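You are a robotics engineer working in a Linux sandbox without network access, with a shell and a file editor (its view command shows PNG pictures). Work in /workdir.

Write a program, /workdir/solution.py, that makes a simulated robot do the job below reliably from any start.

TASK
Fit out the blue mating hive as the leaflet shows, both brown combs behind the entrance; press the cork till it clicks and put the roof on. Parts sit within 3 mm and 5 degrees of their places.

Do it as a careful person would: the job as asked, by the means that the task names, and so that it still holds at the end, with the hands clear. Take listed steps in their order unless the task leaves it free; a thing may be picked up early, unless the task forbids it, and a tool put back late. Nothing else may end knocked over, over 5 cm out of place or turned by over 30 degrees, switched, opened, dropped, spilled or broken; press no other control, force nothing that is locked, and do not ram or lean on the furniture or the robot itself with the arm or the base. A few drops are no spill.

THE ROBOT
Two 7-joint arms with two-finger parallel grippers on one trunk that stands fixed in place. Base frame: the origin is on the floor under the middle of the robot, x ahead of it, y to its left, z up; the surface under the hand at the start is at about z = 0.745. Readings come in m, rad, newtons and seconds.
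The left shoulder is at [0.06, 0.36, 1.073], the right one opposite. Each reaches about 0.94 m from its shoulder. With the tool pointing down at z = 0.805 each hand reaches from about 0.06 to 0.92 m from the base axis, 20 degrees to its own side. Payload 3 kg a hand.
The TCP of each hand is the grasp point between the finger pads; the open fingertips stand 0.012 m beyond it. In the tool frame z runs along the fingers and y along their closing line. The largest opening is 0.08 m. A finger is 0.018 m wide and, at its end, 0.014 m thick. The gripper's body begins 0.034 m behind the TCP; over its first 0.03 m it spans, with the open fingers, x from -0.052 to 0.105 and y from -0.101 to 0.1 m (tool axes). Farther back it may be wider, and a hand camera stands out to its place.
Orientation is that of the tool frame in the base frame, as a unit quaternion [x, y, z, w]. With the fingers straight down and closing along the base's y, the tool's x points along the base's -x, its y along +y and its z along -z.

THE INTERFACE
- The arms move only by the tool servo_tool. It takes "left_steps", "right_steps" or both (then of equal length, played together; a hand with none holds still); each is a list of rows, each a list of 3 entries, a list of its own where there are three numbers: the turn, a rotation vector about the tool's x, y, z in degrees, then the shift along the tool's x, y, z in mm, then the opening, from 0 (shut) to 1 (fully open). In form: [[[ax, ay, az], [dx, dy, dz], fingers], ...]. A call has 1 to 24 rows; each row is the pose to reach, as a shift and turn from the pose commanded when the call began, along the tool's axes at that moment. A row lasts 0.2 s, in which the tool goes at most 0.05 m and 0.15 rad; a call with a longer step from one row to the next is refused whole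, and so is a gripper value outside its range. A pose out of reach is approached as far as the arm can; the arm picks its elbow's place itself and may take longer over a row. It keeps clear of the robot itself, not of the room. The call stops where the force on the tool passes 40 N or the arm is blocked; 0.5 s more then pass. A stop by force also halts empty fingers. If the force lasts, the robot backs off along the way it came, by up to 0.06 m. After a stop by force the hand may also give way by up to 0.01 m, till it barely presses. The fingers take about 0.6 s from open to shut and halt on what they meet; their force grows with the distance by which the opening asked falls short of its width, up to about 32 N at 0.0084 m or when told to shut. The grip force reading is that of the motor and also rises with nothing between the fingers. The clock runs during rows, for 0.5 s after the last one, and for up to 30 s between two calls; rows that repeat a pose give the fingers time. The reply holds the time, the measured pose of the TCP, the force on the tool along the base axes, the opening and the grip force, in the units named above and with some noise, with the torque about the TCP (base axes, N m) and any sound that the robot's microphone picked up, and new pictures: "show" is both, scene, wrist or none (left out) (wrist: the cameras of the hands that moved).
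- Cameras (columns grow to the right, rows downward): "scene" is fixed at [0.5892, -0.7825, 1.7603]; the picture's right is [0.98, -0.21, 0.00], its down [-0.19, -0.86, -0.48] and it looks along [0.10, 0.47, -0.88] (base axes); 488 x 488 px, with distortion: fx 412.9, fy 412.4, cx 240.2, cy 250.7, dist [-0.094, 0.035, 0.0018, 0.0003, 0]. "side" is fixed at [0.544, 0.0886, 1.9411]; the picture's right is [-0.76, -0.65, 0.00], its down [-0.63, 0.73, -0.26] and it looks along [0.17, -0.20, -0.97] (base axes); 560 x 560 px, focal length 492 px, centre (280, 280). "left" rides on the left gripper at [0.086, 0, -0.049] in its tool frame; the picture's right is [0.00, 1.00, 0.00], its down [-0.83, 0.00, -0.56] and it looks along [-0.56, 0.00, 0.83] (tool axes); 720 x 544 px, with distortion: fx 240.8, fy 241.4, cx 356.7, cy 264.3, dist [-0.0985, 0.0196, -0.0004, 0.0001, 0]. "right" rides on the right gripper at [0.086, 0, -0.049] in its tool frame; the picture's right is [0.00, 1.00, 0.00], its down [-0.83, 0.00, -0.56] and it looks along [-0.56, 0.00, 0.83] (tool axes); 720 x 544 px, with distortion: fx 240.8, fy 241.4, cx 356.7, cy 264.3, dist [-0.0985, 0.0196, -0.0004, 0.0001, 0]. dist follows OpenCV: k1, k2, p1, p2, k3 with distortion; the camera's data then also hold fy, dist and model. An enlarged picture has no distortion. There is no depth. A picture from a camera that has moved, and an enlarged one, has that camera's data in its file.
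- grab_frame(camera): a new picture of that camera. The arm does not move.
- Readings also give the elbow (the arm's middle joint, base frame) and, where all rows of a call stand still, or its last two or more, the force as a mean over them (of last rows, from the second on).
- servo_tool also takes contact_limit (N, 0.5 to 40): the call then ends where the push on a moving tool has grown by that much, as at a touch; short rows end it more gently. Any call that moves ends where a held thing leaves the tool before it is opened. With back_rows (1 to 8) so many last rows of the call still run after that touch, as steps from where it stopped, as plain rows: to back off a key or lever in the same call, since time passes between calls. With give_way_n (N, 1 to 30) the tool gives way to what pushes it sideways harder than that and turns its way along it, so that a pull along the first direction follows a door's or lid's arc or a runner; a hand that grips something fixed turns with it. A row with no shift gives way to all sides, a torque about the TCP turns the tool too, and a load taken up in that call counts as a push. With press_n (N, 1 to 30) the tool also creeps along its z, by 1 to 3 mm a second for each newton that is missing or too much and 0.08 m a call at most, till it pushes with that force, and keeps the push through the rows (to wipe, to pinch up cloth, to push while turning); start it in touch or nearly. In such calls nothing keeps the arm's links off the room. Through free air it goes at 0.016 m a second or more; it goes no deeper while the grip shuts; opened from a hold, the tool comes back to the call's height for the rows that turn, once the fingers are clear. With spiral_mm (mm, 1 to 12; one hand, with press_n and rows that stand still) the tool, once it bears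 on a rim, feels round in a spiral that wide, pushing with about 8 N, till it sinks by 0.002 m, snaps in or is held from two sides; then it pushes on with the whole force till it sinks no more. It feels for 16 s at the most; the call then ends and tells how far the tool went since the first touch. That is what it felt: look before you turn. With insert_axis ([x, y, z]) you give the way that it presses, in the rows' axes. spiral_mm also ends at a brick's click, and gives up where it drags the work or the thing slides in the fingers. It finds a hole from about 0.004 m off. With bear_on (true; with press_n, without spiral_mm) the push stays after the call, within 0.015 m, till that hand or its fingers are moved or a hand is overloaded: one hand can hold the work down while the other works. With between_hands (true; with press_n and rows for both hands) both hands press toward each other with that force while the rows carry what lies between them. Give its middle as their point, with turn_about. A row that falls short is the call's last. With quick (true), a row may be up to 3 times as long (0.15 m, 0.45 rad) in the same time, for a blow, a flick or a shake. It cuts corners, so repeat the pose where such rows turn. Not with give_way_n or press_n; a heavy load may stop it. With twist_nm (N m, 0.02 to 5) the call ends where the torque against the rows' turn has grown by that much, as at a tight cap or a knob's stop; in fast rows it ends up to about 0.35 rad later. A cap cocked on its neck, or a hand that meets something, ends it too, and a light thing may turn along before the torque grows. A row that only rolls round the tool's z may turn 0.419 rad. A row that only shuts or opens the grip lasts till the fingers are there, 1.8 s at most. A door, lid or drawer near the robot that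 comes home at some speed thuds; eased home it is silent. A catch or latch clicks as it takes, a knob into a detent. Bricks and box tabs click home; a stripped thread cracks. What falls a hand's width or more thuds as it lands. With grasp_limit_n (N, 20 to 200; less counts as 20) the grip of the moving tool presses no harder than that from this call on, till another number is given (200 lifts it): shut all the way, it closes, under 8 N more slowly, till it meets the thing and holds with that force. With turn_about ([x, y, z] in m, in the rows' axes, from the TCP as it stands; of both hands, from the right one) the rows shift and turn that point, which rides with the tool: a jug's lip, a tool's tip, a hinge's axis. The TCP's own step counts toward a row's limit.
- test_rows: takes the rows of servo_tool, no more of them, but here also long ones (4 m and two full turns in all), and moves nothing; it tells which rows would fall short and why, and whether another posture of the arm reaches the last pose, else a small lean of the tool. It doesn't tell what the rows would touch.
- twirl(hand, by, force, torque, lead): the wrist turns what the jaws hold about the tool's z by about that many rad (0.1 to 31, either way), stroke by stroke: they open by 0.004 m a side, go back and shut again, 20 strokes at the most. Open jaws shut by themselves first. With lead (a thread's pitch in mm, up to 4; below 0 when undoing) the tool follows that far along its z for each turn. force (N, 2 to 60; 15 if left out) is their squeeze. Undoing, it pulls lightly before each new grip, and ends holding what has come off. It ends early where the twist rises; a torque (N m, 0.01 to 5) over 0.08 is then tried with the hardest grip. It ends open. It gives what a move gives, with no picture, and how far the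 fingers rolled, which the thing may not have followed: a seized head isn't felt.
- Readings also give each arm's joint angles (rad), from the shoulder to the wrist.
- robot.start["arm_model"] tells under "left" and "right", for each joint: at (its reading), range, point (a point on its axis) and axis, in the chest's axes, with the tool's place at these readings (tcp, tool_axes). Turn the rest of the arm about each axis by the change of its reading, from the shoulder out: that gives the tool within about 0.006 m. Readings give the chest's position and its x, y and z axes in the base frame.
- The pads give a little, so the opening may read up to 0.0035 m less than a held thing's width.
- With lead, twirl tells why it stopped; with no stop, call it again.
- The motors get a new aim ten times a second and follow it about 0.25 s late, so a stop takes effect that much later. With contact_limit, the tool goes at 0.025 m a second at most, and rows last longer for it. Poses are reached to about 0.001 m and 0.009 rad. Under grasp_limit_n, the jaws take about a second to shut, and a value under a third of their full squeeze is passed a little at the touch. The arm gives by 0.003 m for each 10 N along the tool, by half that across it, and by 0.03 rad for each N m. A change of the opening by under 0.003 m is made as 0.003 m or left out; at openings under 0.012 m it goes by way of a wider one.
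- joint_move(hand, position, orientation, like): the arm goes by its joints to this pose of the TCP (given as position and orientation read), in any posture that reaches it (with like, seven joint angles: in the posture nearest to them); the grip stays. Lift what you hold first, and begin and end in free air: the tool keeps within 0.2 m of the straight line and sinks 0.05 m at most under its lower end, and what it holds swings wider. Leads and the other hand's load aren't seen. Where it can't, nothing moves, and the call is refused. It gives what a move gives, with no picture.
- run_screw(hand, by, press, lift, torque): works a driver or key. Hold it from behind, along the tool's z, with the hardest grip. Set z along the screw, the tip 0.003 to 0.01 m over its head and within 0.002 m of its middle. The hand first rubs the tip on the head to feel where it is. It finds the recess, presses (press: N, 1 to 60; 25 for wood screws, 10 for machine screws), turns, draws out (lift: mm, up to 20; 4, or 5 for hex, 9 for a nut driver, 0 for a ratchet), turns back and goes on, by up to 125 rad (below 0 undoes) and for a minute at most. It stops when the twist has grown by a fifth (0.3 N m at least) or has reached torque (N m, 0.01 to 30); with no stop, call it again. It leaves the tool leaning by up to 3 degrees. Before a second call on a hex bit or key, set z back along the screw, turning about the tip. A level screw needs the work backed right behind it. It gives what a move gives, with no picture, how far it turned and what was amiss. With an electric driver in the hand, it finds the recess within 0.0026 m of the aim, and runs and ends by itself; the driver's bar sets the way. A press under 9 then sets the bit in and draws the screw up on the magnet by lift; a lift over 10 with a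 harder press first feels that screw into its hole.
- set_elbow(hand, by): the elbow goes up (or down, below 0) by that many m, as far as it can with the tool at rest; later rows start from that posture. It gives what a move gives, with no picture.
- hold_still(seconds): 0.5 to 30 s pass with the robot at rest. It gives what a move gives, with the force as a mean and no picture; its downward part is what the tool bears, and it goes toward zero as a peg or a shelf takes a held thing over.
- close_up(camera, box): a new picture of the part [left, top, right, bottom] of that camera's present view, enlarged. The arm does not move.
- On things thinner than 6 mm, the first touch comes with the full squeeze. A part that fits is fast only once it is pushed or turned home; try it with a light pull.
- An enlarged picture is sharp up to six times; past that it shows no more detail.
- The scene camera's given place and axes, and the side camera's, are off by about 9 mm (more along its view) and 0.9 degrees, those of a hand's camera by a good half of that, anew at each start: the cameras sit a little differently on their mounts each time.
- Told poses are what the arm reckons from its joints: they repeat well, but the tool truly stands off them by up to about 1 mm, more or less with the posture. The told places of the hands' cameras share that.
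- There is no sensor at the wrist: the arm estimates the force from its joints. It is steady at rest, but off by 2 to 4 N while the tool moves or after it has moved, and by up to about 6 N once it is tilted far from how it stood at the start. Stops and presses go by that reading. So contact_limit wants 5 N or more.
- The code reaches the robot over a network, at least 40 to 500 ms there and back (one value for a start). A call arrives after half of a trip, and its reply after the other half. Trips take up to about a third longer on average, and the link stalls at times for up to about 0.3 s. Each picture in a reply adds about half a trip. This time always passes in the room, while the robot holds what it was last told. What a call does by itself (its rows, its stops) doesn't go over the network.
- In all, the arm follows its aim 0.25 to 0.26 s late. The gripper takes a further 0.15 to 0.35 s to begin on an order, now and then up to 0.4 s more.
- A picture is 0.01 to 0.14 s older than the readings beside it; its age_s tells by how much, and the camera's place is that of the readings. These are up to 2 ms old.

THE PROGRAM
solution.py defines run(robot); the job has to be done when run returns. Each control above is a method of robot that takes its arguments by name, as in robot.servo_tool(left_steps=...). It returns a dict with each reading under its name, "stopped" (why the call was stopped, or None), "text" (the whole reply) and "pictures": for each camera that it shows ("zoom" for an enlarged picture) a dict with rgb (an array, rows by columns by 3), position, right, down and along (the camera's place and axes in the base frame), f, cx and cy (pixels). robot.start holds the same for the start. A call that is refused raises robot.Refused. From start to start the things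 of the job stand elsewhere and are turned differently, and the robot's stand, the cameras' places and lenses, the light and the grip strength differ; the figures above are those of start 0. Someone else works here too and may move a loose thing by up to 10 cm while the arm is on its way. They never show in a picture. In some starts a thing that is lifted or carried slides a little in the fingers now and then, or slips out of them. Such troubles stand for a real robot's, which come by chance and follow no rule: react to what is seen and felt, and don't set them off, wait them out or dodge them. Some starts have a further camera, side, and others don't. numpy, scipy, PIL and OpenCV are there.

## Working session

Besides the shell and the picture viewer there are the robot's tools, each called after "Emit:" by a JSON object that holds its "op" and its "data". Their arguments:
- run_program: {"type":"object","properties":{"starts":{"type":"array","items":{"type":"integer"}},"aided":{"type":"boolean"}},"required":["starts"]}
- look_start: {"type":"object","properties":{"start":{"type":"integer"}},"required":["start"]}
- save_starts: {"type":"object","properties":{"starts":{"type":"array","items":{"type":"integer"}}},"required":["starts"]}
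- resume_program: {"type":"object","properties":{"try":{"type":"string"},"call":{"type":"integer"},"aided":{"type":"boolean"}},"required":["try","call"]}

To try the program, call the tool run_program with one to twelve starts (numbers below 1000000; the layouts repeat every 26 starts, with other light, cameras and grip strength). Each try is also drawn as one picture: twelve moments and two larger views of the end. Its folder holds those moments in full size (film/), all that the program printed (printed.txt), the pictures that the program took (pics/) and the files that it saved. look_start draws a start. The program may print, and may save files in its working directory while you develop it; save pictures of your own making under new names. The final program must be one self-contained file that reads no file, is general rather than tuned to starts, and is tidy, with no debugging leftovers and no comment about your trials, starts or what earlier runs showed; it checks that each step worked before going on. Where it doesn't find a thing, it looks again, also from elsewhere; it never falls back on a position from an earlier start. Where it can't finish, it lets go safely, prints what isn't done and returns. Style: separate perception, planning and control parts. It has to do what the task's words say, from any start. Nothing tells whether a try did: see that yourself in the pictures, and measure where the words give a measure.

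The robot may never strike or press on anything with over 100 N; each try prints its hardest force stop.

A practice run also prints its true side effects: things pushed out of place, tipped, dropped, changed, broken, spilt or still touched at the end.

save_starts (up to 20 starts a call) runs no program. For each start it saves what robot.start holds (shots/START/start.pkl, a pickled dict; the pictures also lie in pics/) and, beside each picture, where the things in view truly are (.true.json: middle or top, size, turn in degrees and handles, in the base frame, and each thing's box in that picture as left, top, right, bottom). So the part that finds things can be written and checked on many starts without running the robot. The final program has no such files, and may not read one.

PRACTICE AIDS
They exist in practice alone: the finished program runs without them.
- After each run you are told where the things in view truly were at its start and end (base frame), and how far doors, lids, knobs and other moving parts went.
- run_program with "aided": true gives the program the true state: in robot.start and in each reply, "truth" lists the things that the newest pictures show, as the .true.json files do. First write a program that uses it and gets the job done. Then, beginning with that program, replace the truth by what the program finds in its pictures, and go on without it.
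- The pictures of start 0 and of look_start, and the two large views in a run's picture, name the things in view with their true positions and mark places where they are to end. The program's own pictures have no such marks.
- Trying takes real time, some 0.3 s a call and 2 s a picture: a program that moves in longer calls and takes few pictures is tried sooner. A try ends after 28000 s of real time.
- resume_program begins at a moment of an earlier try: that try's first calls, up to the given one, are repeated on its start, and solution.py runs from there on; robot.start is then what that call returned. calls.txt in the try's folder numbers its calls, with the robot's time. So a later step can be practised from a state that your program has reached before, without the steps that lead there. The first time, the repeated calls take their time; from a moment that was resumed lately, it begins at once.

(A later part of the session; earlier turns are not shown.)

View /workdir/v/m.png

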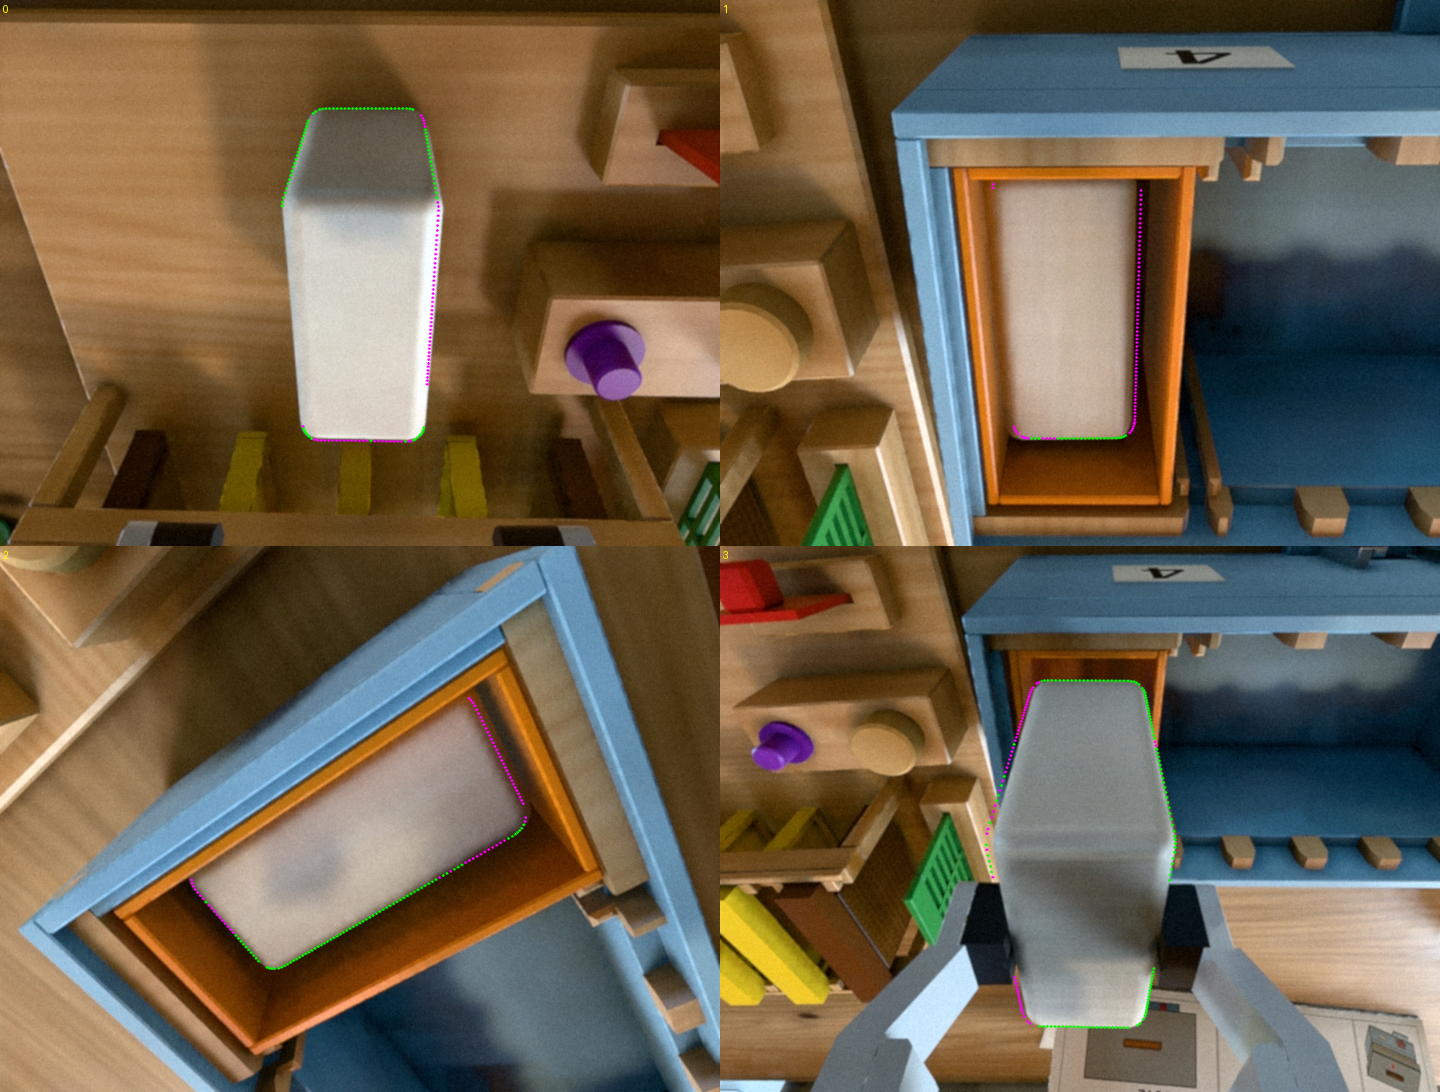

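```bash
cd /workdir; ls; wc -l src/*; cat src/a_geometry*
```

```text
base.py
build.py
dev.py
ed.py
f2.py
f3.py
f4.py
f5.py
f6.py
f7.py
f_hive.py
pics
pr.sh
runs
s1.py
s2.py
shots
solution.py
src
start0
t1.py
t2.py
t3.py
t4.py
t5.py
t6.py
t7.py
t8.py
t9.py
t_all.py
t_log.py
t_survey.py
tools_ba.py
tools_mont.py
tools_rect.py
tools_truth.py
v
   234 src/a_geometry.py
   248 src/b_models.py
   280 src/c_fitting.py
   220 src/d_finding.py
   114 src/e_world.py
   117 src/f_kinematics.py
   101 src/g1_room.py
   171 src/g2_grasps.py
    42 src/g3_pushes.py
    98 src/h_arm.py
   161 src/i_mover.py
   149 src/j_skills.py
   111 src/k_job.py
  2046 total
import functools
import itertools
from dataclasses import dataclass, field, replace

import cv2
import numpy as np
from scipy import ndimage
from scipy.spatial import ConvexHull
from scipy.spatial.transform import Rotation

# ======================================================================================
# Geometry: rigid poses (4 x 4, metres) and solids made of convex pieces
# ======================================================================================

MM = 0.001
DEG = np.pi / 180
EX, EY, EZ = np.eye(3)


def pose(rotation=None, position=(0, 0, 0)):
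    result = np.eye(4)
    if rotation is not None:
        result[:3, :3] = rotation
    result[:3, 3] = position
    return result


def shift(x=0.0, y=0.0, z=0.0):
    return pose(None, (x, y, z))


def rot(axis, angle=1.0):
    return Rotation.from_rotvec(np.asarray(axis, float) * angle).as_matrix()


def rotvec(rotation):
    return Rotation.from_matrix(rotation[:3, :3]).as_rotvec()


def inverse(frame):
    return pose(frame[:3, :3].T, -frame[:3, :3].T @ frame[:3, 3])


def apply(frame, points):
    return np.asarray(points) @ frame[:3, :3].T + frame[:3, 3]


def apply_all(frames, points):
    return points @ frames[:, :3, :3].transpose(0, 2, 1) + frames[:, None, :3, 3]


def moved(frame, offset):
    return pose(frame[:3, :3], frame[:3, 3] + offset)


def unit(vector):
    vector = np.asarray(vector, float)
    return vector / np.maximum(np.linalg.norm(vector, axis=-1, keepdims=True), 1e-12)


def norm(vector):
    return float(np.linalg.norm(vector))


def angle_between(first, second):
    """The angle of the turn that takes one pose's axes into the other's."""
    return float(np.arccos(np.clip((np.sum(first[:3, :3] * second[:3, :3]) - 1) / 2, -1, 1)))


def distance(first, second):
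    return norm(first[:3, 3] - second[:3, 3])


def tilt_of(frame):
    return float(np.arccos(np.clip(frame[2, 2], -1, 1)))


def yaw_of(frame):
    return float(np.arctan2(frame[1, 0] - frame[0, 1], frame[0, 0] + frame[1, 1]))


def upright(x, y, z, yaw):
    return pose(rot(EZ, yaw), (x, y, z))


def align(first, second):
    """The smallest rotation that takes one direction into another."""
    first, second = unit(first), unit(second)
    axis = np.cross(first, second)
    if norm(axis) < 1e-9:
        if first @ second > 0:
            return np.eye(3)
        axis = np.cross(first, EX if abs(first[0]) < 0.9 else EY)
    return rot(unit(axis), np.arccos(np.clip(first @ second, -1, 1)))


def between(first, second, share):
    turn = rotvec(first[:3, :3].T @ second[:3, :3])
    return pose(first[:3, :3] @ rot(turn, share), first[:3, 3] + share * (second[:3, 3] - first[:3, 3]))


class Piece:
    """A convex solid: the hull of points given in millimetres."""

    def __init__(self, points, material):
        self.points = np.asarray(points, float) * MM
        self.material = material
        hull = ConvexHull(self.points)
        planes, face_of = [], []
        for equation in hull.equations:
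            same = [k for k, plane in enumerate(planes) if np.abs(plane - equation).max() < 1e-6]
            face_of.append(same[0] if same else len(planes))
            if not same:
                planes.append(equation)
        self.normals, self.offsets = np.array(planes)[:, :3], -np.array(planes)[:, 3]
        edges = [(*np.delete(corners, k), face_of[facet], face_of[other])
                 for facet, corners in enumerate(hull.simplices)
                 for k, other in enumerate(hull.neighbors[facet]) if face_of[facet] < face_of[other]]
        self.edges, self.triangles = np.array(edges), hull.simplices
        self.centre = (self.points.min(0) + self.points.max(0)) / 2
        self.radius = np.linalg.norm(self.points - self.centre, axis=1).max()


class Solid:
    """A union of convex pieces."""

    def __init__(self, pieces):
        self.pieces = list(pieces)
        self.points = np.vstack([piece.points for piece in self.pieces])
        self.low, self.high = self.points.min(0), self.points.max(0)
        self.centre = (self.low + self.high) / 2
        self.radius = np.linalg.norm(self.points - self.centre, axis=1).max()
        first = np.cumsum([0] + [len(piece.points) for piece in self.pieces])
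        self.edge_ends = np.vstack([piece.edges[:, :2] + at for piece, at in zip(self.pieces, first)])
        self.edge_normals = np.vstack([piece.normals[piece.edges[:, 2:]] for piece in self.pieces])
        self.piece_centres = np.array([piece.centre for piece in self.pieces])
        self.piece_radii = np.array([piece.radius for piece in self.pieces])

    @functools.lru_cache(maxsize=None)
    def skin(self, spacing):
        """Points all over the surface."""
        points = []
        for piece in self.pieces:
            for corners in piece.points[piece.triangles]:
                count = int(np.linalg.norm(corners - np.roll(corners, 1, 0), axis=1).max() / spacing * 1.5) + 1
                first, second = np.triu_indices(count + 1)
                points.append(np.column_stack([first, second - first, count - second]) @ corners / count)
        points = np.vstack(points)
        outermost = np.argsort(-np.linalg.norm(points - self.centre, axis=1))
        cells = np.round(points[outermost] / spacing)
        return points[outermost[np.unique(cells, axis=0, return_index=True)[1]]]

    def gaps(self, points, reach):
        """How far each point (in the solid's frame) stands off it, up to reach."""
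        flat = points.reshape(-1, 3)
        result = np.full(len(flat), reach)
        near = np.flatnonzero(np.all((flat > self.low - reach) & (flat < self.high + reach), axis=1))
        for piece in self.pieces if len(near) else ():
            result[near] = np.minimum(result[near], (flat[near] @ piece.normals.T - piece.offsets).max(1))
        return result.reshape(points.shape[:-1])


@dataclass(eq=False)
class Body:
    """A solid at a pose."""
    name: str
    solid: Solid
    pose: np.ndarray

    @property
    def middle(self):
        return apply(self.pose, self.solid.centre)

    @property
    def corners(self):
        return apply(self.pose, self.solid.points)

    def at(self, new_pose):
        return Body(self.name, self.solid, new_pose)


def cast(origin, directions, bodies):
    """First hits of unit rays: their length, the normal and material there, and the body's index."""
    count = len(directions)
    length, normal = np.full(count, np.inf), np.zeros((count, 3))
    material, owner = np.full(count, "", object), np.full(count, -1)
    for index, body in enumerate(bodies):
        turn = body.pose[:3, :3]
        start, ways = (origin - body.pose[:3, 3]) @ turn, directions @ turn
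        offsets = body.solid.piece_centres - start
        passing = (offsets ** 2).sum(1) - (ways @ offsets.T) ** 2 < body.solid.piece_radii ** 2
        for k in np.flatnonzero(passing.any(0)):
            piece, rays = body.solid.pieces[k], np.flatnonzero(passing[:, k])
            slope = ways[rays] @ piece.normals.T
            slope[np.abs(slope) < 1e-12] = 1e-12
            crossing = (piece.offsets - piece.normals @ start) / slope
            entries = np.where(slope < 0, crossing, -np.inf)
            face, entry = entries.argmax(1), entries.max(1)
            hit = (entry < np.where(slope > 0, crossing, np.inf).min(1)) & (entry > 0) & (entry < length[rays])
            rays = rays[hit]
            length[rays], normal[rays] = entry[hit], piece.normals[face[hit]] @ turn.T
            material[rays], owner[rays] = piece.material, index
    return length, normal, material, owner


def box(xs, ys, zs, material):
    return Piece(list(itertools.product(xs, ys, zs)), material)


def bevelled(xs, ys, zs, bevel, material):
    """A box with all its edges cut off."""
    spans = [sorted(span) for span in (xs, ys, zs)]
    inner = [(low + bevel, high - bevel) for low, high in spans]
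    return Piece([point for axis in range(3)
                  for point in itertools.product(*[(spans if k == axis else inner)[k] for k in range(3)])], material)


def rounded(xs, ys, zs, radius, material):
    """A box with all its edges rounded."""
    steps = np.arange(5) * np.pi / 8
    octant = np.array([EZ] + [(np.sin(a) * np.cos(b), np.sin(a) * np.sin(b), np.cos(a)) for a in steps[1:] for b in steps])
    middle, half = np.mean([xs, ys, zs], axis=1), np.ptp([xs, ys, zs], axis=1) / 2
    return Piece(np.vstack([middle + signs * (half - radius + radius * octant)
                            for signs in itertools.product((-1, 1), repeat=3)]), material)


def prism(profile_xz, ys, material):
    return Piece([(x, y, z) for x, z in profile_xz for y in ys], material)


def turned(profile_rz, material, centre=(0, 0), sides=24):
    angles = np.arange(sides) * 2 * np.pi / sides
    return Piece([(centre[0] + r * np.cos(a), centre[1] + r * np.sin(a), z)
                  for r, z in profile_rz for a in angles], material)
```

```bash
cd /workdir; cat src/b_models*
```

```text
# ======================================================================================
# Models: the things of the job and the gripper (millimetres, origin at the bottom's middle)
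# ======================================================================================

TABLE = 0.745
BOARD = 12 * MM
ROUND = 24          # turns about its axis that stand for a round thing's


@dataclass
class Colour:
    """A hue, and the saturations and brightnesses from which a pixel begins to count and counts fully."""
    hue: float
    spread: float
    saturation: tuple
    brightness: tuple = (8, 20)
    stands_out: bool = True     # from the wood around it


COLOURS = {
    "blue": Colour(205, 28, (0.10, 0.22)),
    "red": Colour(6, 11, (0.55, 0.72)),
    "purple": Colour(280, 28, (0.30, 0.45)),
    "green": Colour(118, 38, (0.30, 0.45)),
    "yellow": Colour(47, 9, (0.58, 0.70)),
    "orange": Colour(27, 11, (0.62, 0.96), (30, 55)),
    "white": Colour(0, 400, (0.52, 0.20), (50, 90), False),
    "brown": Colour(25, 16, (0.15, 0.35), (175, 140), False),
}

SLOTS_X = (-95, -63, -31, 1, 33)
EXCLUDER_X, FEEDER_X, ENTRANCE_X = 52, 85, -47
RACK_X, RACK_Y = (-63, -20, 23, 66, 109), 65


def hive_solid():
    pieces = [box((-119, 119), (-59.7, 59.7), (0, 8), "blue"),
              box((ENTRANCE_X - 40, ENTRANCE_X + 40), (-85, -59.7), (1.5, 7.7), "blue")]
    gaps = [(x - 9.7, x + 9.7) for x in SLOTS_X] + [(EXCLUDER_X - 2.7, EXCLUDER_X + 2.7)]
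    ends = [-111.5, *itertools.chain(*gaps), 111.5]
    for side in (-1, 1):
        pieces += [box((-119, 119), (side * 48, side * 59.7), (0, 81.7), "blue"),
                   box((-119, 119), (side * 55, side * 59.7), (0, 100), "blue"),
                   box((side * 111.5, side * 119), (-59.7, 59.7), (0, 94.5), "blue"),
                   box((side * 114.4, side * 119), (-59.7, 59.7), (0, 100), "blue"),
                   box((ENTRANCE_X + side * 21, ENTRANCE_X + side * 25.8), (-68, -59.7), (7.7, 39.2), "steel"),
                   box((ENTRANCE_X + side * 15, ENTRANCE_X + side * 21), (-68, -64.7), (7.7, 39.2), "steel")]
        pieces += [box((EXCLUDER_X + way * 2.7, EXCLUDER_X + way * 6.3), (side * 42, side * 48), (8, 85.2), "wood")
                   for way in (-1, 1)]
        for start, end in zip(ends[::2], ends[1::2]):
            tops = (start + 2 * (start > ends[0]), end - 2 * (end < ends[-1]))
            profile = [*itertools.product((start, end), (81.7, 90.4)), *((x, 94.5) for x in tops)]
            pieces.append(prism(profile, (side * 48, side * 55), "wood"))
    return Solid(pieces)


def feeder_solid():
    pieces = [box((-22, 22), (-43.6, 43.6), (0, 3), "orange")]
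    for side in (-1, 1):
        pieces += [box((side * 22, side * 25), (-46.4, 46.4), (0, 83.6), "orange"),
                   box((-22, 22), (side * 43.6, side * 46.4), (0, 83.6), "orange")]
    return Solid(pieces)


def frame_solid(colour, comb_half):
    pieces = [box((-9, 9), (-53.5, 53.5), (66, 78), colour), box((-6, 6), (-44, 44), (0, 4), colour),
              box((-comb_half, comb_half), (-39.5, 39.5), (4, 66), colour)]
    return Solid(pieces + [box((-6, 6), (side * 39.5, side * 44), (0, 66), colour) for side in (-1, 1)])


def cover_solid():
    holes = [turned([(radius, 5), (radius, 6.02)], "hole", (x, 0)) for x, radius in ((ENTRANCE_X, 6.1), (FEEDER_X, 11))]
    return Solid([box((-113, 113), (-53.5, 53.5), (0, 6), "amber"),
                  bevelled((-10, 45), (-7, 7), (5.9, 20), 2, "handle"), *holes])


def frame_board_solid():
    pieces = [box((-140, 140), (-135, 135), (0, 12), "wood"),
              box((-115.5, -49.5), (-122.5, -92.5), (12, 27), "wood"),
              box((-103.5, -61.5), (-110, -105), (26, 27.02), "hole"),
              box((-132, -34), (-64.5, -25.5), (12, 46), "wood"),
              turned([(6.1, 45), (6.1, 46.02)], "hole", (-54.5, -45)),
              box((-130, -102), (RACK_Y - 55, RACK_Y + 55), (12, 35), "wood")]
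    for side in (-1, 1):
        rail = (RACK_Y + side * 48, RACK_Y + side * 58)
        pieces += [box((-84, 131), rail, (74, 86), "wood"),
                   box((-84, 131), (RACK_Y + side * 55, RACK_Y + side * 58), (86, 90), "wood"),
                   box((-84, -74), rail, (12, 74), "wood"), box((121, 131), rail, (12, 74), "wood")]
    return Solid(pieces)


@functools.lru_cache(maxsize=None)
def finger_solid(opening_mm):
    pieces = []
    for side in (-1, 1):
        def across(*ys):
            return [side * (opening_mm / 2 + y) for y in ys]
        pieces += [prism([(x * half, z) for half, z in ((9.3, -7.5), (9.3, 9), (6.5, 11.8)) for x in (-1, 1)],
                         across(0, 15.3), "robot"),
                   Piece([(x * half, y, z) for half, ys, z in ((9.5, (1, 16), -7), (11, (12, 27), -23))
                          for x in (-1, 1) for y in across(*ys)], "robot"),
                   box((-11, 11), across(10, 27), (-36, -23), "robot")]
    return Solid(pieces)


PALM = Solid([
    Piece([(x * half, y, z) for half, z in ((21, -34), (31, -65), (31, -112)) for x in (-1, 1) for y in (-102, 102)],
          "robot"),
    box((-53, -20), (-14, 14), (-84, -46), "robot"),
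    Piece([(x, y, z) for x, z in ((76, -51), (112, -51), (112, -85), (30, -105), (30, -85)) for y in (-15, 15)],
          "lens"),
    box((-25, 25), (-105, 95), (-160, -112), "robot"),
    turned([(48, -112), (55, -260)], "robot", sides=12)])


def gripper_solid(opening):
    pieces = [piece for piece in PALM.pieces if piece.material == "robot"]
    return Solid([*finger_solid(round(opening / MM)).pieces, *pieces])


@dataclass
class Site:
    """A place where the pads can hold a thing: its middle, the closing line, the width and a cost."""
    point: tuple
    closing: np.ndarray
    width: float
    cost: float = 0.0
    play: float = 9.0       # how much wider the jaws come
    step: float = 15.0      # degrees between the sides from which they may come


@dataclass(eq=False)
class Kind:
    solid: Solid
    colour: str = None      # by which it can be found in any pose
    spins: int = 1          # equal turns about z that leave it, and its sites, as they were
    sites: list = ()
    rests: tuple = (EZ,)    # its own directions that may point up when it is set down
    flats: tuple = (EZ,)    # those that point up where it shows level faces to find it by
    on_table: bool = False  # always stands upright on the bare table
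    lid: bool = False       # hides its seat from the camera
    flips: bool = False     # is the same upside down
    squeeze: float = 200    # the hardest grip that it may be given, in N

    @property
    def least_support(self):
        """How well pictures have to bear it out; the plain outline of a lid is easily met by chance."""
        return 0.62 if self.lid else 0.38


def frame_kind(colour, comb_half):
    sites = [Site((0, 0, 72), EX, 18), Site((0, 25, 72), EX, 18, 1.5), Site((0, 54, 72), EZ, 12, 3)]
    return Kind(frame_solid(colour, comb_half), colour, 2, sites, rests=(), flats=(EX,))


BROWN_COMB, YELLOW_FRAME = frame_kind("brown", 8.5), frame_kind("yellow", 1)

KINDS = {
    "hive": Kind(hive_solid(), on_table=True, sites=[
        site for side in (-1, 1) for site in (Site((-15, side * 53.85, 91), EY, 11.7),
                                              Site((17, side * 53.85, 91), EY, 11.7),
                                              Site((0, side * 57.35, 99), EY, 4.7, 2))]),
    "frame board": Kind(frame_board_solid(), on_table=True),
    "roof board": Kind(Solid([box((-135, 135), (-145, 145), (0, 12), "wood")]), spins=2, on_table=True),
    "feeder": Kind(feeder_solid(), "orange", 2, [
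        Site((23.5, 0, 77), EX, 3), Site((0, 45, 77), EY, 3, 1),
        *(Site((0, y, z), EX, 50, 1) for y in (0, 32) for z in (12, 42, 74))]),
    "fondant": Kind(Solid([bevelled((-18, 18), (-39, 39), (0, 66), 2.5, "white")]), "white", 2, [
        Site((0, 0, 58), EX, 36), Site((0, 29, 33), EX, 36, 1), Site((7, 0, 33), EZ, 66, 1),
        *(Site((0, y, 54), EX, 36, 1) for y in (-29, 29))], rests=(EZ, EY), flips=True, squeeze=20),
    "excluder": Kind(Solid([box((-2, 2), (-47, 47), (0, 84), "green")]), "green", 2, [
        Site((0, 0, 76), EX, 4), *(Site((0, 40, z), EX, 4, 2) for z in (42, 76))], rests=(), flats=(), flips=True),
    "brown comb 1": BROWN_COMB, "brown comb 2": BROWN_COMB,
    "yellow frame 1": YELLOW_FRAME, "yellow frame 2": YELLOW_FRAME, "yellow frame 3": YELLOW_FRAME,
    "gate": Kind(Solid([box((-20, 20), (-2, 2), (0, 52), "red"), bevelled((-8, 8), (-19, -1.9), (36, 52), 2, "red")]),
                 "red", 1, [Site((0, -12.5, 45), EX, 16), Site((0, 0, 8), EY, 4, 1),
                            *(Site((0, 0, z), EX, 40, 0.5) for z in (12, 28, 42)),
                            *(Site((x, 0, 18), EY, 4, 1) for x in (-13, 13)),
                            *(Site((x, 0, 26), EZ, 52, 1.5) for x in (-13, 13))], rests=(-EY,), flats=()),
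    "inner cover": Kind(cover_solid(), sites=[Site((1, 0, 14), EY, 14), Site((18, 0, 14), EY, 14, 1)], lid=True),
    "cell holder": Kind(Solid([turned([(2, 0), (4.3, 5), (5, 12), (5, 22)], "wax"), turned([(5, 22), (5, 30)], "cup"),
                               turned([(11.8, 30), (11.8, 33)], "purple"),
                               turned([(6.7, 33), (6.7, 46), (5.7, 47)], "purple")]), "purple", ROUND,
                        [Site((0, 0, 41), EX, 13.4), Site((0, 0, 41), EX, 13.4, 2, 4.6), Site((0, 0, 31.5), EX, 23.6, 3)], rests=(), flats=()),
    "cork": Kind(Solid([turned([(8.7, 0), (10.2, 5), (10.2, 11)], "cork"),
                        turned([(14.9, 11), (14.9, 24.5), (13.4, 26)], "cork")]), None, ROUND,
                 [Site((0, 0, 19), EX, 29.8), Site((0, 0, 5), EX, 20.4, 2)], flats=(EZ, -EZ)),
    "roof": Kind(Solid([box((-127.2, 127.2), (-68, 68), (0, 43), "grey"), box((-128, 128), (-69, 69), (43, 44), "tin"),
                        bevelled((-45, 45), (-8, 8), (43.9, 63), 3, "handle")]), None, 2,
                 [Site((0, 0, 53), EY, 16), Site((18, 0, 53), EY, 16, 1.5)], lid=True),
}


@dataclass(eq=False)
class Place:
    """Where a part goes: what it goes into (None for the open table) and its pose there."""
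    base: str
    seat: np.ndarray
    entry: float = 0.0      # how far above its seat the part meets the narrowest spot
    drop: float = 2 * MM    # how far it may slide into its seat by itself


def place(base, position_mm, entry_mm, drop_mm, turn=None):
    return Place(base, pose(turn, np.multiply(position_mm, MM)), entry_mm * MM, drop_mm * MM)


# The leaflet's steps.
LEAFLET = {
    "feeder": place("hive", (FEEDER_X, 0, 8), 86.5, 4),
    "fondant": place("feeder", (0, 0, 3), 81, 45),
    "excluder": place("hive", (EXCLUDER_X, 0, 8), 77.2, 18),
    "brown comb 1": place("hive", (SLOTS_X[1], 0, 16), 18, 19),
    "brown comb 2": place("hive", (SLOTS_X[2], 0, 16), 18, 19),
    "yellow frame 1": place("hive", (SLOTS_X[0], 0, 16), 18, 19),
    "yellow frame 2": place("hive", (SLOTS_X[3], 0, 16), 18, 19),
    "yellow frame 3": place("hive", (SLOTS_X[4], 0, 16), 18, 19),
    "gate": place("hive", (ENTRANCE_X, -62, 8), 31.2, 16),
    "inner cover": place("hive", (0, 0, 94.5), 5.5, 2),
    "cell holder": place("inner cover", (ENTRANCE_X, 0, -24), 30, 10),
    "cork": place("inner cover", (FEEDER_X, 0, -5), 11, 2),
    "roof": place("hive", (0, 0, 85), 15, 2),
}

# The stands on the frame board: the parts are looked for there first, and can be put there to take a new grip.
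RACK = [place("frame board", (x, RACK_Y, 20), 70, 4) for x in RACK_X]
STANDS = {
    KINDS["excluder"]: [place("frame board", (-116, RACK_Y, 12), 23, 4)],
    BROWN_COMB: RACK,
    YELLOW_FRAME: RACK,
    KINDS["gate"]: [place("frame board", (-82.5, -107.5, 12), 15, 8, rot(EZ, turn)) for turn in (0, np.pi)],
    KINDS["cell holder"]: [place("frame board", (-54.5, -45, 16), 30, 10)],
    KINDS["cork"]: [place("frame board", (-111, -45, 35), 11, 4)],
}


def body_of(name, at):
    return Body(name, KINDS[name].solid, at)


def twins_of(name, at):
    """All poses in which the thing looks and works as it does at this one."""
    count = KINDS[name].spins
    if count == ROUND:
        level = np.cross(at[:3, 2], EZ) if np.sin(tilt_of(at)) > 0.2 else np.cross(EY, at[:3, 2])
        at = pose(np.column_stack([unit(level), np.cross(at[:3, 2], unit(level)), at[:3, 2]]), at[:3, 3])
    overturned = pose(rot(EX, np.pi), EZ * KINDS[name].solid.high[2])
    return np.array([at @ pose(rot(EZ, 2 * np.pi * k / count)) @ flip
                     for flip in (np.eye(4), overturned)[:1 + KINDS[name].flips] for k in range(count)])
```

```bash
cd /workdir; cat src/c_fitting*
```

```text
# ======================================================================================
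# Perception, part 1: colours, camera views and fitting solids to the edges in pictures
# ======================================================================================

LONG_EDGE = 40      # pixels past which more of the same straight edge tells little more


def ramp(value, start, end):
    return np.clip((value - start) / (end - start), 0, 1)


def likeness(material, rgb):
    """How much (0 to 1) each pixel looks like the material."""
    colour = COLOURS[material]
    hsv = cv2.cvtColor(np.asarray(rgb, np.float32).reshape(-1, 1, 3), cv2.COLOR_RGB2HSV).reshape(rgb.shape)
    off = np.abs((hsv[..., 0] - colour.hue + 180) % 360 - 180)
    return (ramp(off, colour.spread * 1.3, colour.spread * 0.8) * ramp(hsv[..., 1], *colour.saturation)
            * ramp(hsv[..., 2], *colour.brightness))


class Mount:
    """How a camera truly sits, against its told place: a shift and a turn in its own axes."""

    def __init__(self, shift_doubt, turn_doubt):
        self.error = np.zeros(6)
        self.doubt = np.r_[shift_doubt, [turn_doubt] * 3]

    @property
    def correction(self):
        return pose(rot(self.error[3:]), self.error[:3])


class View:
    """A picture with its camera, and the robot's own parts that may stand in it."""

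    def __init__(self, picture, mount):
        self.rgb = np.asarray(picture["rgb"])[..., :3]
        left, _, right = np.linalg.svd(np.column_stack([picture[axis] for axis in ("right", "down", "along")]))
        self.told = pose(left @ right, picture["position"])
        self.focal = float(picture["f"])
        self.centre = np.array([picture["cx"], picture["cy"]], float)
        self.size = np.array(self.rgb.shape[1::-1])
        if picture.get("dist") is not None:
            lens = np.array([[self.focal, 0, self.centre[0] - 0.5],
                             [0, picture.get("fy", self.focal), self.centre[1] - 0.5], [0, 0, 1]])
            plain = lens.copy()
            plain[1, 1] = self.focal
            self.rgb = cv2.undistort(self.rgb, lens, np.asarray(picture["dist"], float), None, plain)
        self.smooth = cv2.GaussianBlur(self.rgb.astype(np.float32), (0, 0), 0.8)
        self.mount, self.robot_parts = mount, []

    def slopes(self):
        """The brightness slopes (to the right, downward) in each pixel's most telling colour, evened for noise."""
        root = np.sqrt(self.smooth + 20)
        both = np.stack([cv2.Sobel(root, cv2.CV_32F, *order) * 3 for order in ((1, 0), (0, 1))], axis=-1)
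        return np.take_along_axis(both, (both ** 2).sum(3).argmax(2)[..., None, None], 2)[:, :, 0]

    def grain(self):
        """The slope that noise and wood grain alone make in this picture."""
        return float(np.percentile(np.linalg.norm(self.slopes[::3, ::3], axis=2), 35))

    def edges(self):
        """The pixels that lie on edges, a step along the edge from each, and how plain they are."""
        whole = (self.slopes * 10).astype(np.int16)
        least = 15 + 15 * self.grain
        rows, columns = np.nonzero(cv2.Canny(whole[..., 0].copy(), whole[..., 1].copy(), least, least, L2gradient=True))
        slopes = self.slopes[rows, columns]
        plainness = ramp(np.linalg.norm(slopes, axis=1), 1.5 + 1.5 * self.grain, 10 + 3 * self.grain)
        return np.column_stack([columns, rows]) + 0.5, unit(slopes[:, ::-1] * (-1, 1)), plainness

    @property
    def camera(self):
        return self.told @ self.mount.correction

    def project(self, points):
        local = apply(inverse(self.camera), points)
        return self.focal * local[..., :2] / np.maximum(local[..., 2:], 1e-3) + self.centre

    def rays(self, pixels):
        flat = (np.asarray(pixels, float) - self.centre) / self.focal
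        return unit(np.concatenate([flat, np.ones(flat.shape[:-1] + (1,))], axis=-1)) @ self.camera[:3, :3].T

    def on_level(self, pixels, height):
        rays, origin = self.rays(pixels), self.camera[:3, 3]
        return origin + rays * (height - origin[2]) / np.minimum(rays[..., 2:], -1e-3)

    def inside(self, pixels, margin=0):
        return np.all((pixels > margin) & (pixels < self.size - margin), axis=-1)

    def sample(self, image, pixels):
        grid = (pixels.reshape(-1, 1, 2) - 0.5).astype(np.float32)
        values = [cv2.remap(image, part, None, cv2.INTER_LINEAR, borderMode=cv2.BORDER_REPLICATE)
                  for part in np.array_split(grid, len(grid) // 30000 + 1)]
        return np.concatenate(values).reshape(pixels.shape[:-1] + image.shape[2:])

    def covered(self, bodies, counts):
        """The pixels on and just around those pieces of the bodies that count."""
        mask = np.zeros(self.size[::-1], np.uint8)
        for body in bodies:
            for piece in body.solid.pieces:
                points = apply(body.pose, piece.points)
                if counts(piece, points):
                    pixels = np.clip(self.project(points), -3000, 3000).astype(np.int32)
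                    cv2.fillConvexPoly(mask, cv2.convexHull(pixels), 1)
        return cv2.dilate(mask, np.ones((7, 7))) > 0

    def pixel_size(self, point):
        return max(apply(inverse(self.camera), point)[2], 0.02) / self.focal


@dataclass
class Outline:
    """Points on those edges of a body that a view should show."""
    local: np.ndarray        # in the body's frame
    normal: np.ndarray       # across the edge, in the picture
    materials: np.ndarray    # on the edge's two sides
    worth: np.ndarray        # pixels of edge that each point stands for; fewer on long edges and faint ones

    def select(self, chosen):
        return Outline(*(values[chosen] for values in vars(self).values()))


def outline(body, view, others, count=350):
    solid, eye = body.solid, view.camera[:3, 3]
    ends = solid.points[solid.edge_ends]
    facing = np.einsum("esk,ek->es", solid.edge_normals, apply(inverse(body.pose), eye) - ends.mean(1)) > 0
    gentle = (solid.edge_normals[:, 0] * solid.edge_normals[:, 1]).sum(1) > 0.9
    ahead = (apply(inverse(view.camera) @ body.pose, ends)[..., 2] > 0.01).all(1)
    edges = np.flatnonzero(np.where(gentle, facing[:, 0] != facing[:, 1], facing.any(1)) & ahead)
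    tips = view.project(apply(body.pose, ends[edges]))
    lengths = np.minimum(np.linalg.norm(tips[:, 1] - tips[:, 0], axis=1), 3000)
    counts = np.where(lengths < 3, 0, np.ceil(lengths / max(4.0, lengths.sum() / (3 * count)))).astype(int)
    which = np.repeat(np.arange(len(edges)), counts)
    share = (np.arange(len(which)) - np.repeat(np.cumsum(counts) - counts, counts) + 0.5) / counts[which]
    edge = edges[which]
    local = ends[edge, 0] + share[:, None] * (ends[edge, 1] - ends[edge, 0])
    normal = unit(tips[which, 1] - tips[which, 0]) @ np.array([[0.0, 1], [-1, 0]])
    points = apply(body.pose, local)
    pixels = view.project(points)
    seen = view.inside(pixels, 4)
    local, normal, which, points, pixels = (x[seen] for x in (local, normal, which, points, pixels))

    sides = np.concatenate([pixels - 0.3 * normal, pixels + 0.3 * normal])
    hits = cast(eye, view.rays(sides), [body, *others, *view.robot_parts])
    length, face, material, owner = (x.reshape(2, len(pixels), *x.shape[1:]).swapaxes(0, 1) for x in hits)
    behind = np.minimum(length, 9.0) - np.linalg.norm(points - eye, axis=1)[:, None]
    slack = 0.6 * MM + 2 * view.pixel_size(body.middle)
    visible = ((owner == 0) & (np.abs(behind) < slack)).any(1) & (behind > -slack).all(1)
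    real = ((material[:, 0] != material[:, 1]) | ((face[:, 0] * face[:, 1]).sum(1) < 0.9)
            | (behind.max(1) > 2 * slack))
    clear = (material != "robot").all(1)
    shown = visible & real & clear
    worth = lengths[which] / counts[which]
    worth /= 1 + np.bincount(which, worth * shown)[which] / LONG_EDGE
    return Outline(local, normal, material, worth * np.where(material[:, 0] == material[:, 1], 0.4, 1)).select(shown)


def find_edges(view, pixels, shape, reach):
    """Search across each expected edge; gives how far off (px) the likeliest edge lies, and how plain it is."""
    steps = np.arange(-int(reach) - 4, int(reach) + 5)
    along = shape.normal @ np.array([[0.0, 1], [-1, 0]])
    grid = pixels[:, None] + steps[:, None] * shape.normal[:, None]
    profile = sum(view.sample(view.smooth, grid + side * along[:, None]) for side in (-1.5, 0, 1.5)) / 3
    slope = np.linalg.norm(profile[:, 2:] - profile[:, :-2], axis=2) / 2
    contrast = slope / np.sqrt(profile[:, 1:-1].max(2) + 20) * 12
    peak = (slope[:, 2:-2] >= slope[:, 1:-3]) & (slope[:, 2:-2] > slope[:, 3:-1])
    strength = np.where(peak & view.inside(grid[:, 3:-3], 2), contrast[:, 2:-2], 0)
    plainness = ramp(strength, 0.5 + 1.2 * view.grain, 3 + 2.5 * view.grain)
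    for material in COLOURS.keys() & set(shape.materials.ravel()):
        rows = np.flatnonzero((shape.materials == material).any(1))
        like, expected = likeness(material, profile[rows]), shape.materials[rows] == material
        before, after = np.maximum(like[:, :-6], like[:, 1:-5]), np.maximum(like[:, 5:-1], like[:, 6:])
        for side, seen in enumerate((before, after)):
            plainness[rows] *= np.where(expected[:, side, None], 0.1 + 0.9 * ramp(seen, 0, 0.5),
                                        1 - 0.7 * ramp(seen, 0.5, 1) * COLOURS[material].stands_out)
    score = plainness * np.minimum(strength, 25) ** 0.4 * np.exp(-0.5 * (steps[3:-3] / (0.7 * reach)) ** 2)
    rows, best = np.arange(len(pixels)), score.argmax(1)
    left, middle, right = (slope[rows, best + k] for k in (1, 2, 3))
    fraction = np.clip(0.5 * (left - right) / np.minimum(left - 2 * middle + right, -1e-6), -0.5, 0.5)
    return steps[best + 3] + fraction, plainness[rows, best]


@dataclass
class Estimate:
    """A body being fitted: the pose expected of it and how far it may stand off that (shift, turn)."""
    body: Body
    doubt: np.ndarray
    axes: np.ndarray = field(default_factory=lambda: np.eye(3))
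    pivot: np.ndarray = None        # the body's point that the shift refers to; its middle if none is given
    expected_worth: float = 0.0     # of its edges in the views
    found_worth: float = 0.0
    spread: np.ndarray = None

    def __post_init__(self):
        self.expected = self.body.pose.copy()
        self.body = self.body.at(self.body.pose.copy())
        self.pivot = self.body.solid.centre if self.pivot is None else self.pivot

    @property
    def centre(self):
        return apply(self.body.pose, self.pivot)

    @property
    def support(self):
        """How well the views bear it out, from 0 to 1."""
        return self.found_worth / (self.expected_worth + 10)


def doubt(xy_mm, z_mm, tilt_deg, yaw_deg):
    return np.array([xy_mm * MM, xy_mm * MM, z_mm * MM, tilt_deg * DEG, tilt_deg * DEG, yaw_deg * DEG])


def edge_equations(view, estimate, shape, targets):
    """Residuals (px) of outline points against found edges, with derivatives by body pose and camera mount."""
    camera, points = view.camera, apply(estimate.body.pose, shape.local)
    local = apply(inverse(camera), points)
    residual = ((view.project(points) - targets) * shape.normal).sum(1)
    flat = local[:, :2] / local[:, 2:]
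    by_local = np.column_stack([shape.normal, -(shape.normal * flat).sum(1)]) * view.focal / local[:, 2:]
    by_point = by_local @ camera[:3, :3].T
    by_body = np.hstack([by_point, np.cross(points - estimate.centre, by_point)])
    return residual, by_body, -np.hstack([by_local, np.cross(local, by_local)])


def fit(estimates, views, others=(), reaches_mm=(4, 2, 1, 0.6), mounts=(), count=350):
    """Move the bodies (and the given camera mounts) till their edges lie on those in the views."""
    size = 6 * (len(estimates) + len(mounts))
    for reach_mm in reaches_mm:
        matches = []
        for index, estimate in enumerate(estimates):
            body = estimate.body
            around = [e.body for e in estimates if e is not estimate] + [o for o in others if o.name != body.name]
            for view in views:
                shape = outline(body, view, around, count)
                if len(shape.local):
                    reach = float(np.clip(reach_mm * MM / view.pixel_size(body.middle), 2.5, 60))
                    pixels = view.project(apply(body.pose, shape.local))
                    offset, weight = find_edges(view, pixels, shape, reach)
                    matches.append((index, view, shape, pixels + offset[:, None] * shape.normal, weight, reach))
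        for tolerance in (0.6, 0.4, 0.3, 0.25):
            normal, gradient = np.zeros((size, size)), np.zeros(size)
            for index, view, shape, targets, weight, reach in matches:
                residual, by_body, by_mount = edge_equations(view, estimates[index], shape, targets)
                jacobian = np.zeros((len(residual), size))
                jacobian[:, 6 * index:6 * index + 6] = by_body
                if view.mount in mounts:
                    at = 6 * (len(estimates) + list(mounts).index(view.mount))
                    jacobian[:, at:at + 6] = by_mount
                scale = max(tolerance * reach, 0.8)
                weights = weight * shape.worth / (1 + (residual / scale) ** 2) ** 2 / (2.5 * scale) ** 2
                normal += jacobian.T @ (jacobian * weights[:, None])
                gradient += jacobian.T @ (residual * weights)
            for index, estimate in enumerate(estimates):
                block, axes = slice(6 * index, 6 * index + 6), np.kron(np.eye(2), estimate.axes)
                stiffness = axes @ np.diag(estimate.doubt ** -2.0) @ axes.T
                off = np.r_[estimate.centre - apply(estimate.expected, estimate.pivot),
                            rotvec(estimate.body.pose[:3, :3] @ estimate.expected[:3, :3].T)]
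                normal[block, block] += stiffness
                gradient[block] += stiffness @ off
            for index, mount in enumerate(mounts, len(estimates)):
                block = slice(6 * index, 6 * index + 6)
                normal[block, block] += np.diag(mount.doubt ** -2.0)
                gradient[block] += mount.error / mount.doubt ** 2
            step = -np.linalg.solve(normal, gradient).reshape(-1, 6)
            for estimate, change in zip(estimates, step):
                centre = estimate.centre
                estimate.body.pose = pose(rot(change[3:]), centre + change[:3]) @ shift(*-centre) @ estimate.body.pose
            for mount, change in zip(mounts, step[len(estimates):]):
                mount.error = mount.error + change
    for estimate, spread in zip(estimates, np.sqrt(np.diag(np.linalg.inv(normal))).reshape(-1, 6)):
        estimate.expected_worth, estimate.found_worth, estimate.spread = 0.0, 0.0, spread
    for index, view, shape, targets, weight, _ in matches:
        estimate = estimates[index]
        residual = edge_equations(view, estimate, shape, targets)[0]
        close = np.abs(residual) < max(1.3, 0.55 * MM / view.pixel_size(estimate.body.middle))
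        estimate.expected_worth += shape.worth.sum()
        estimate.found_worth += (shape.worth * weight)[close].sum()
```

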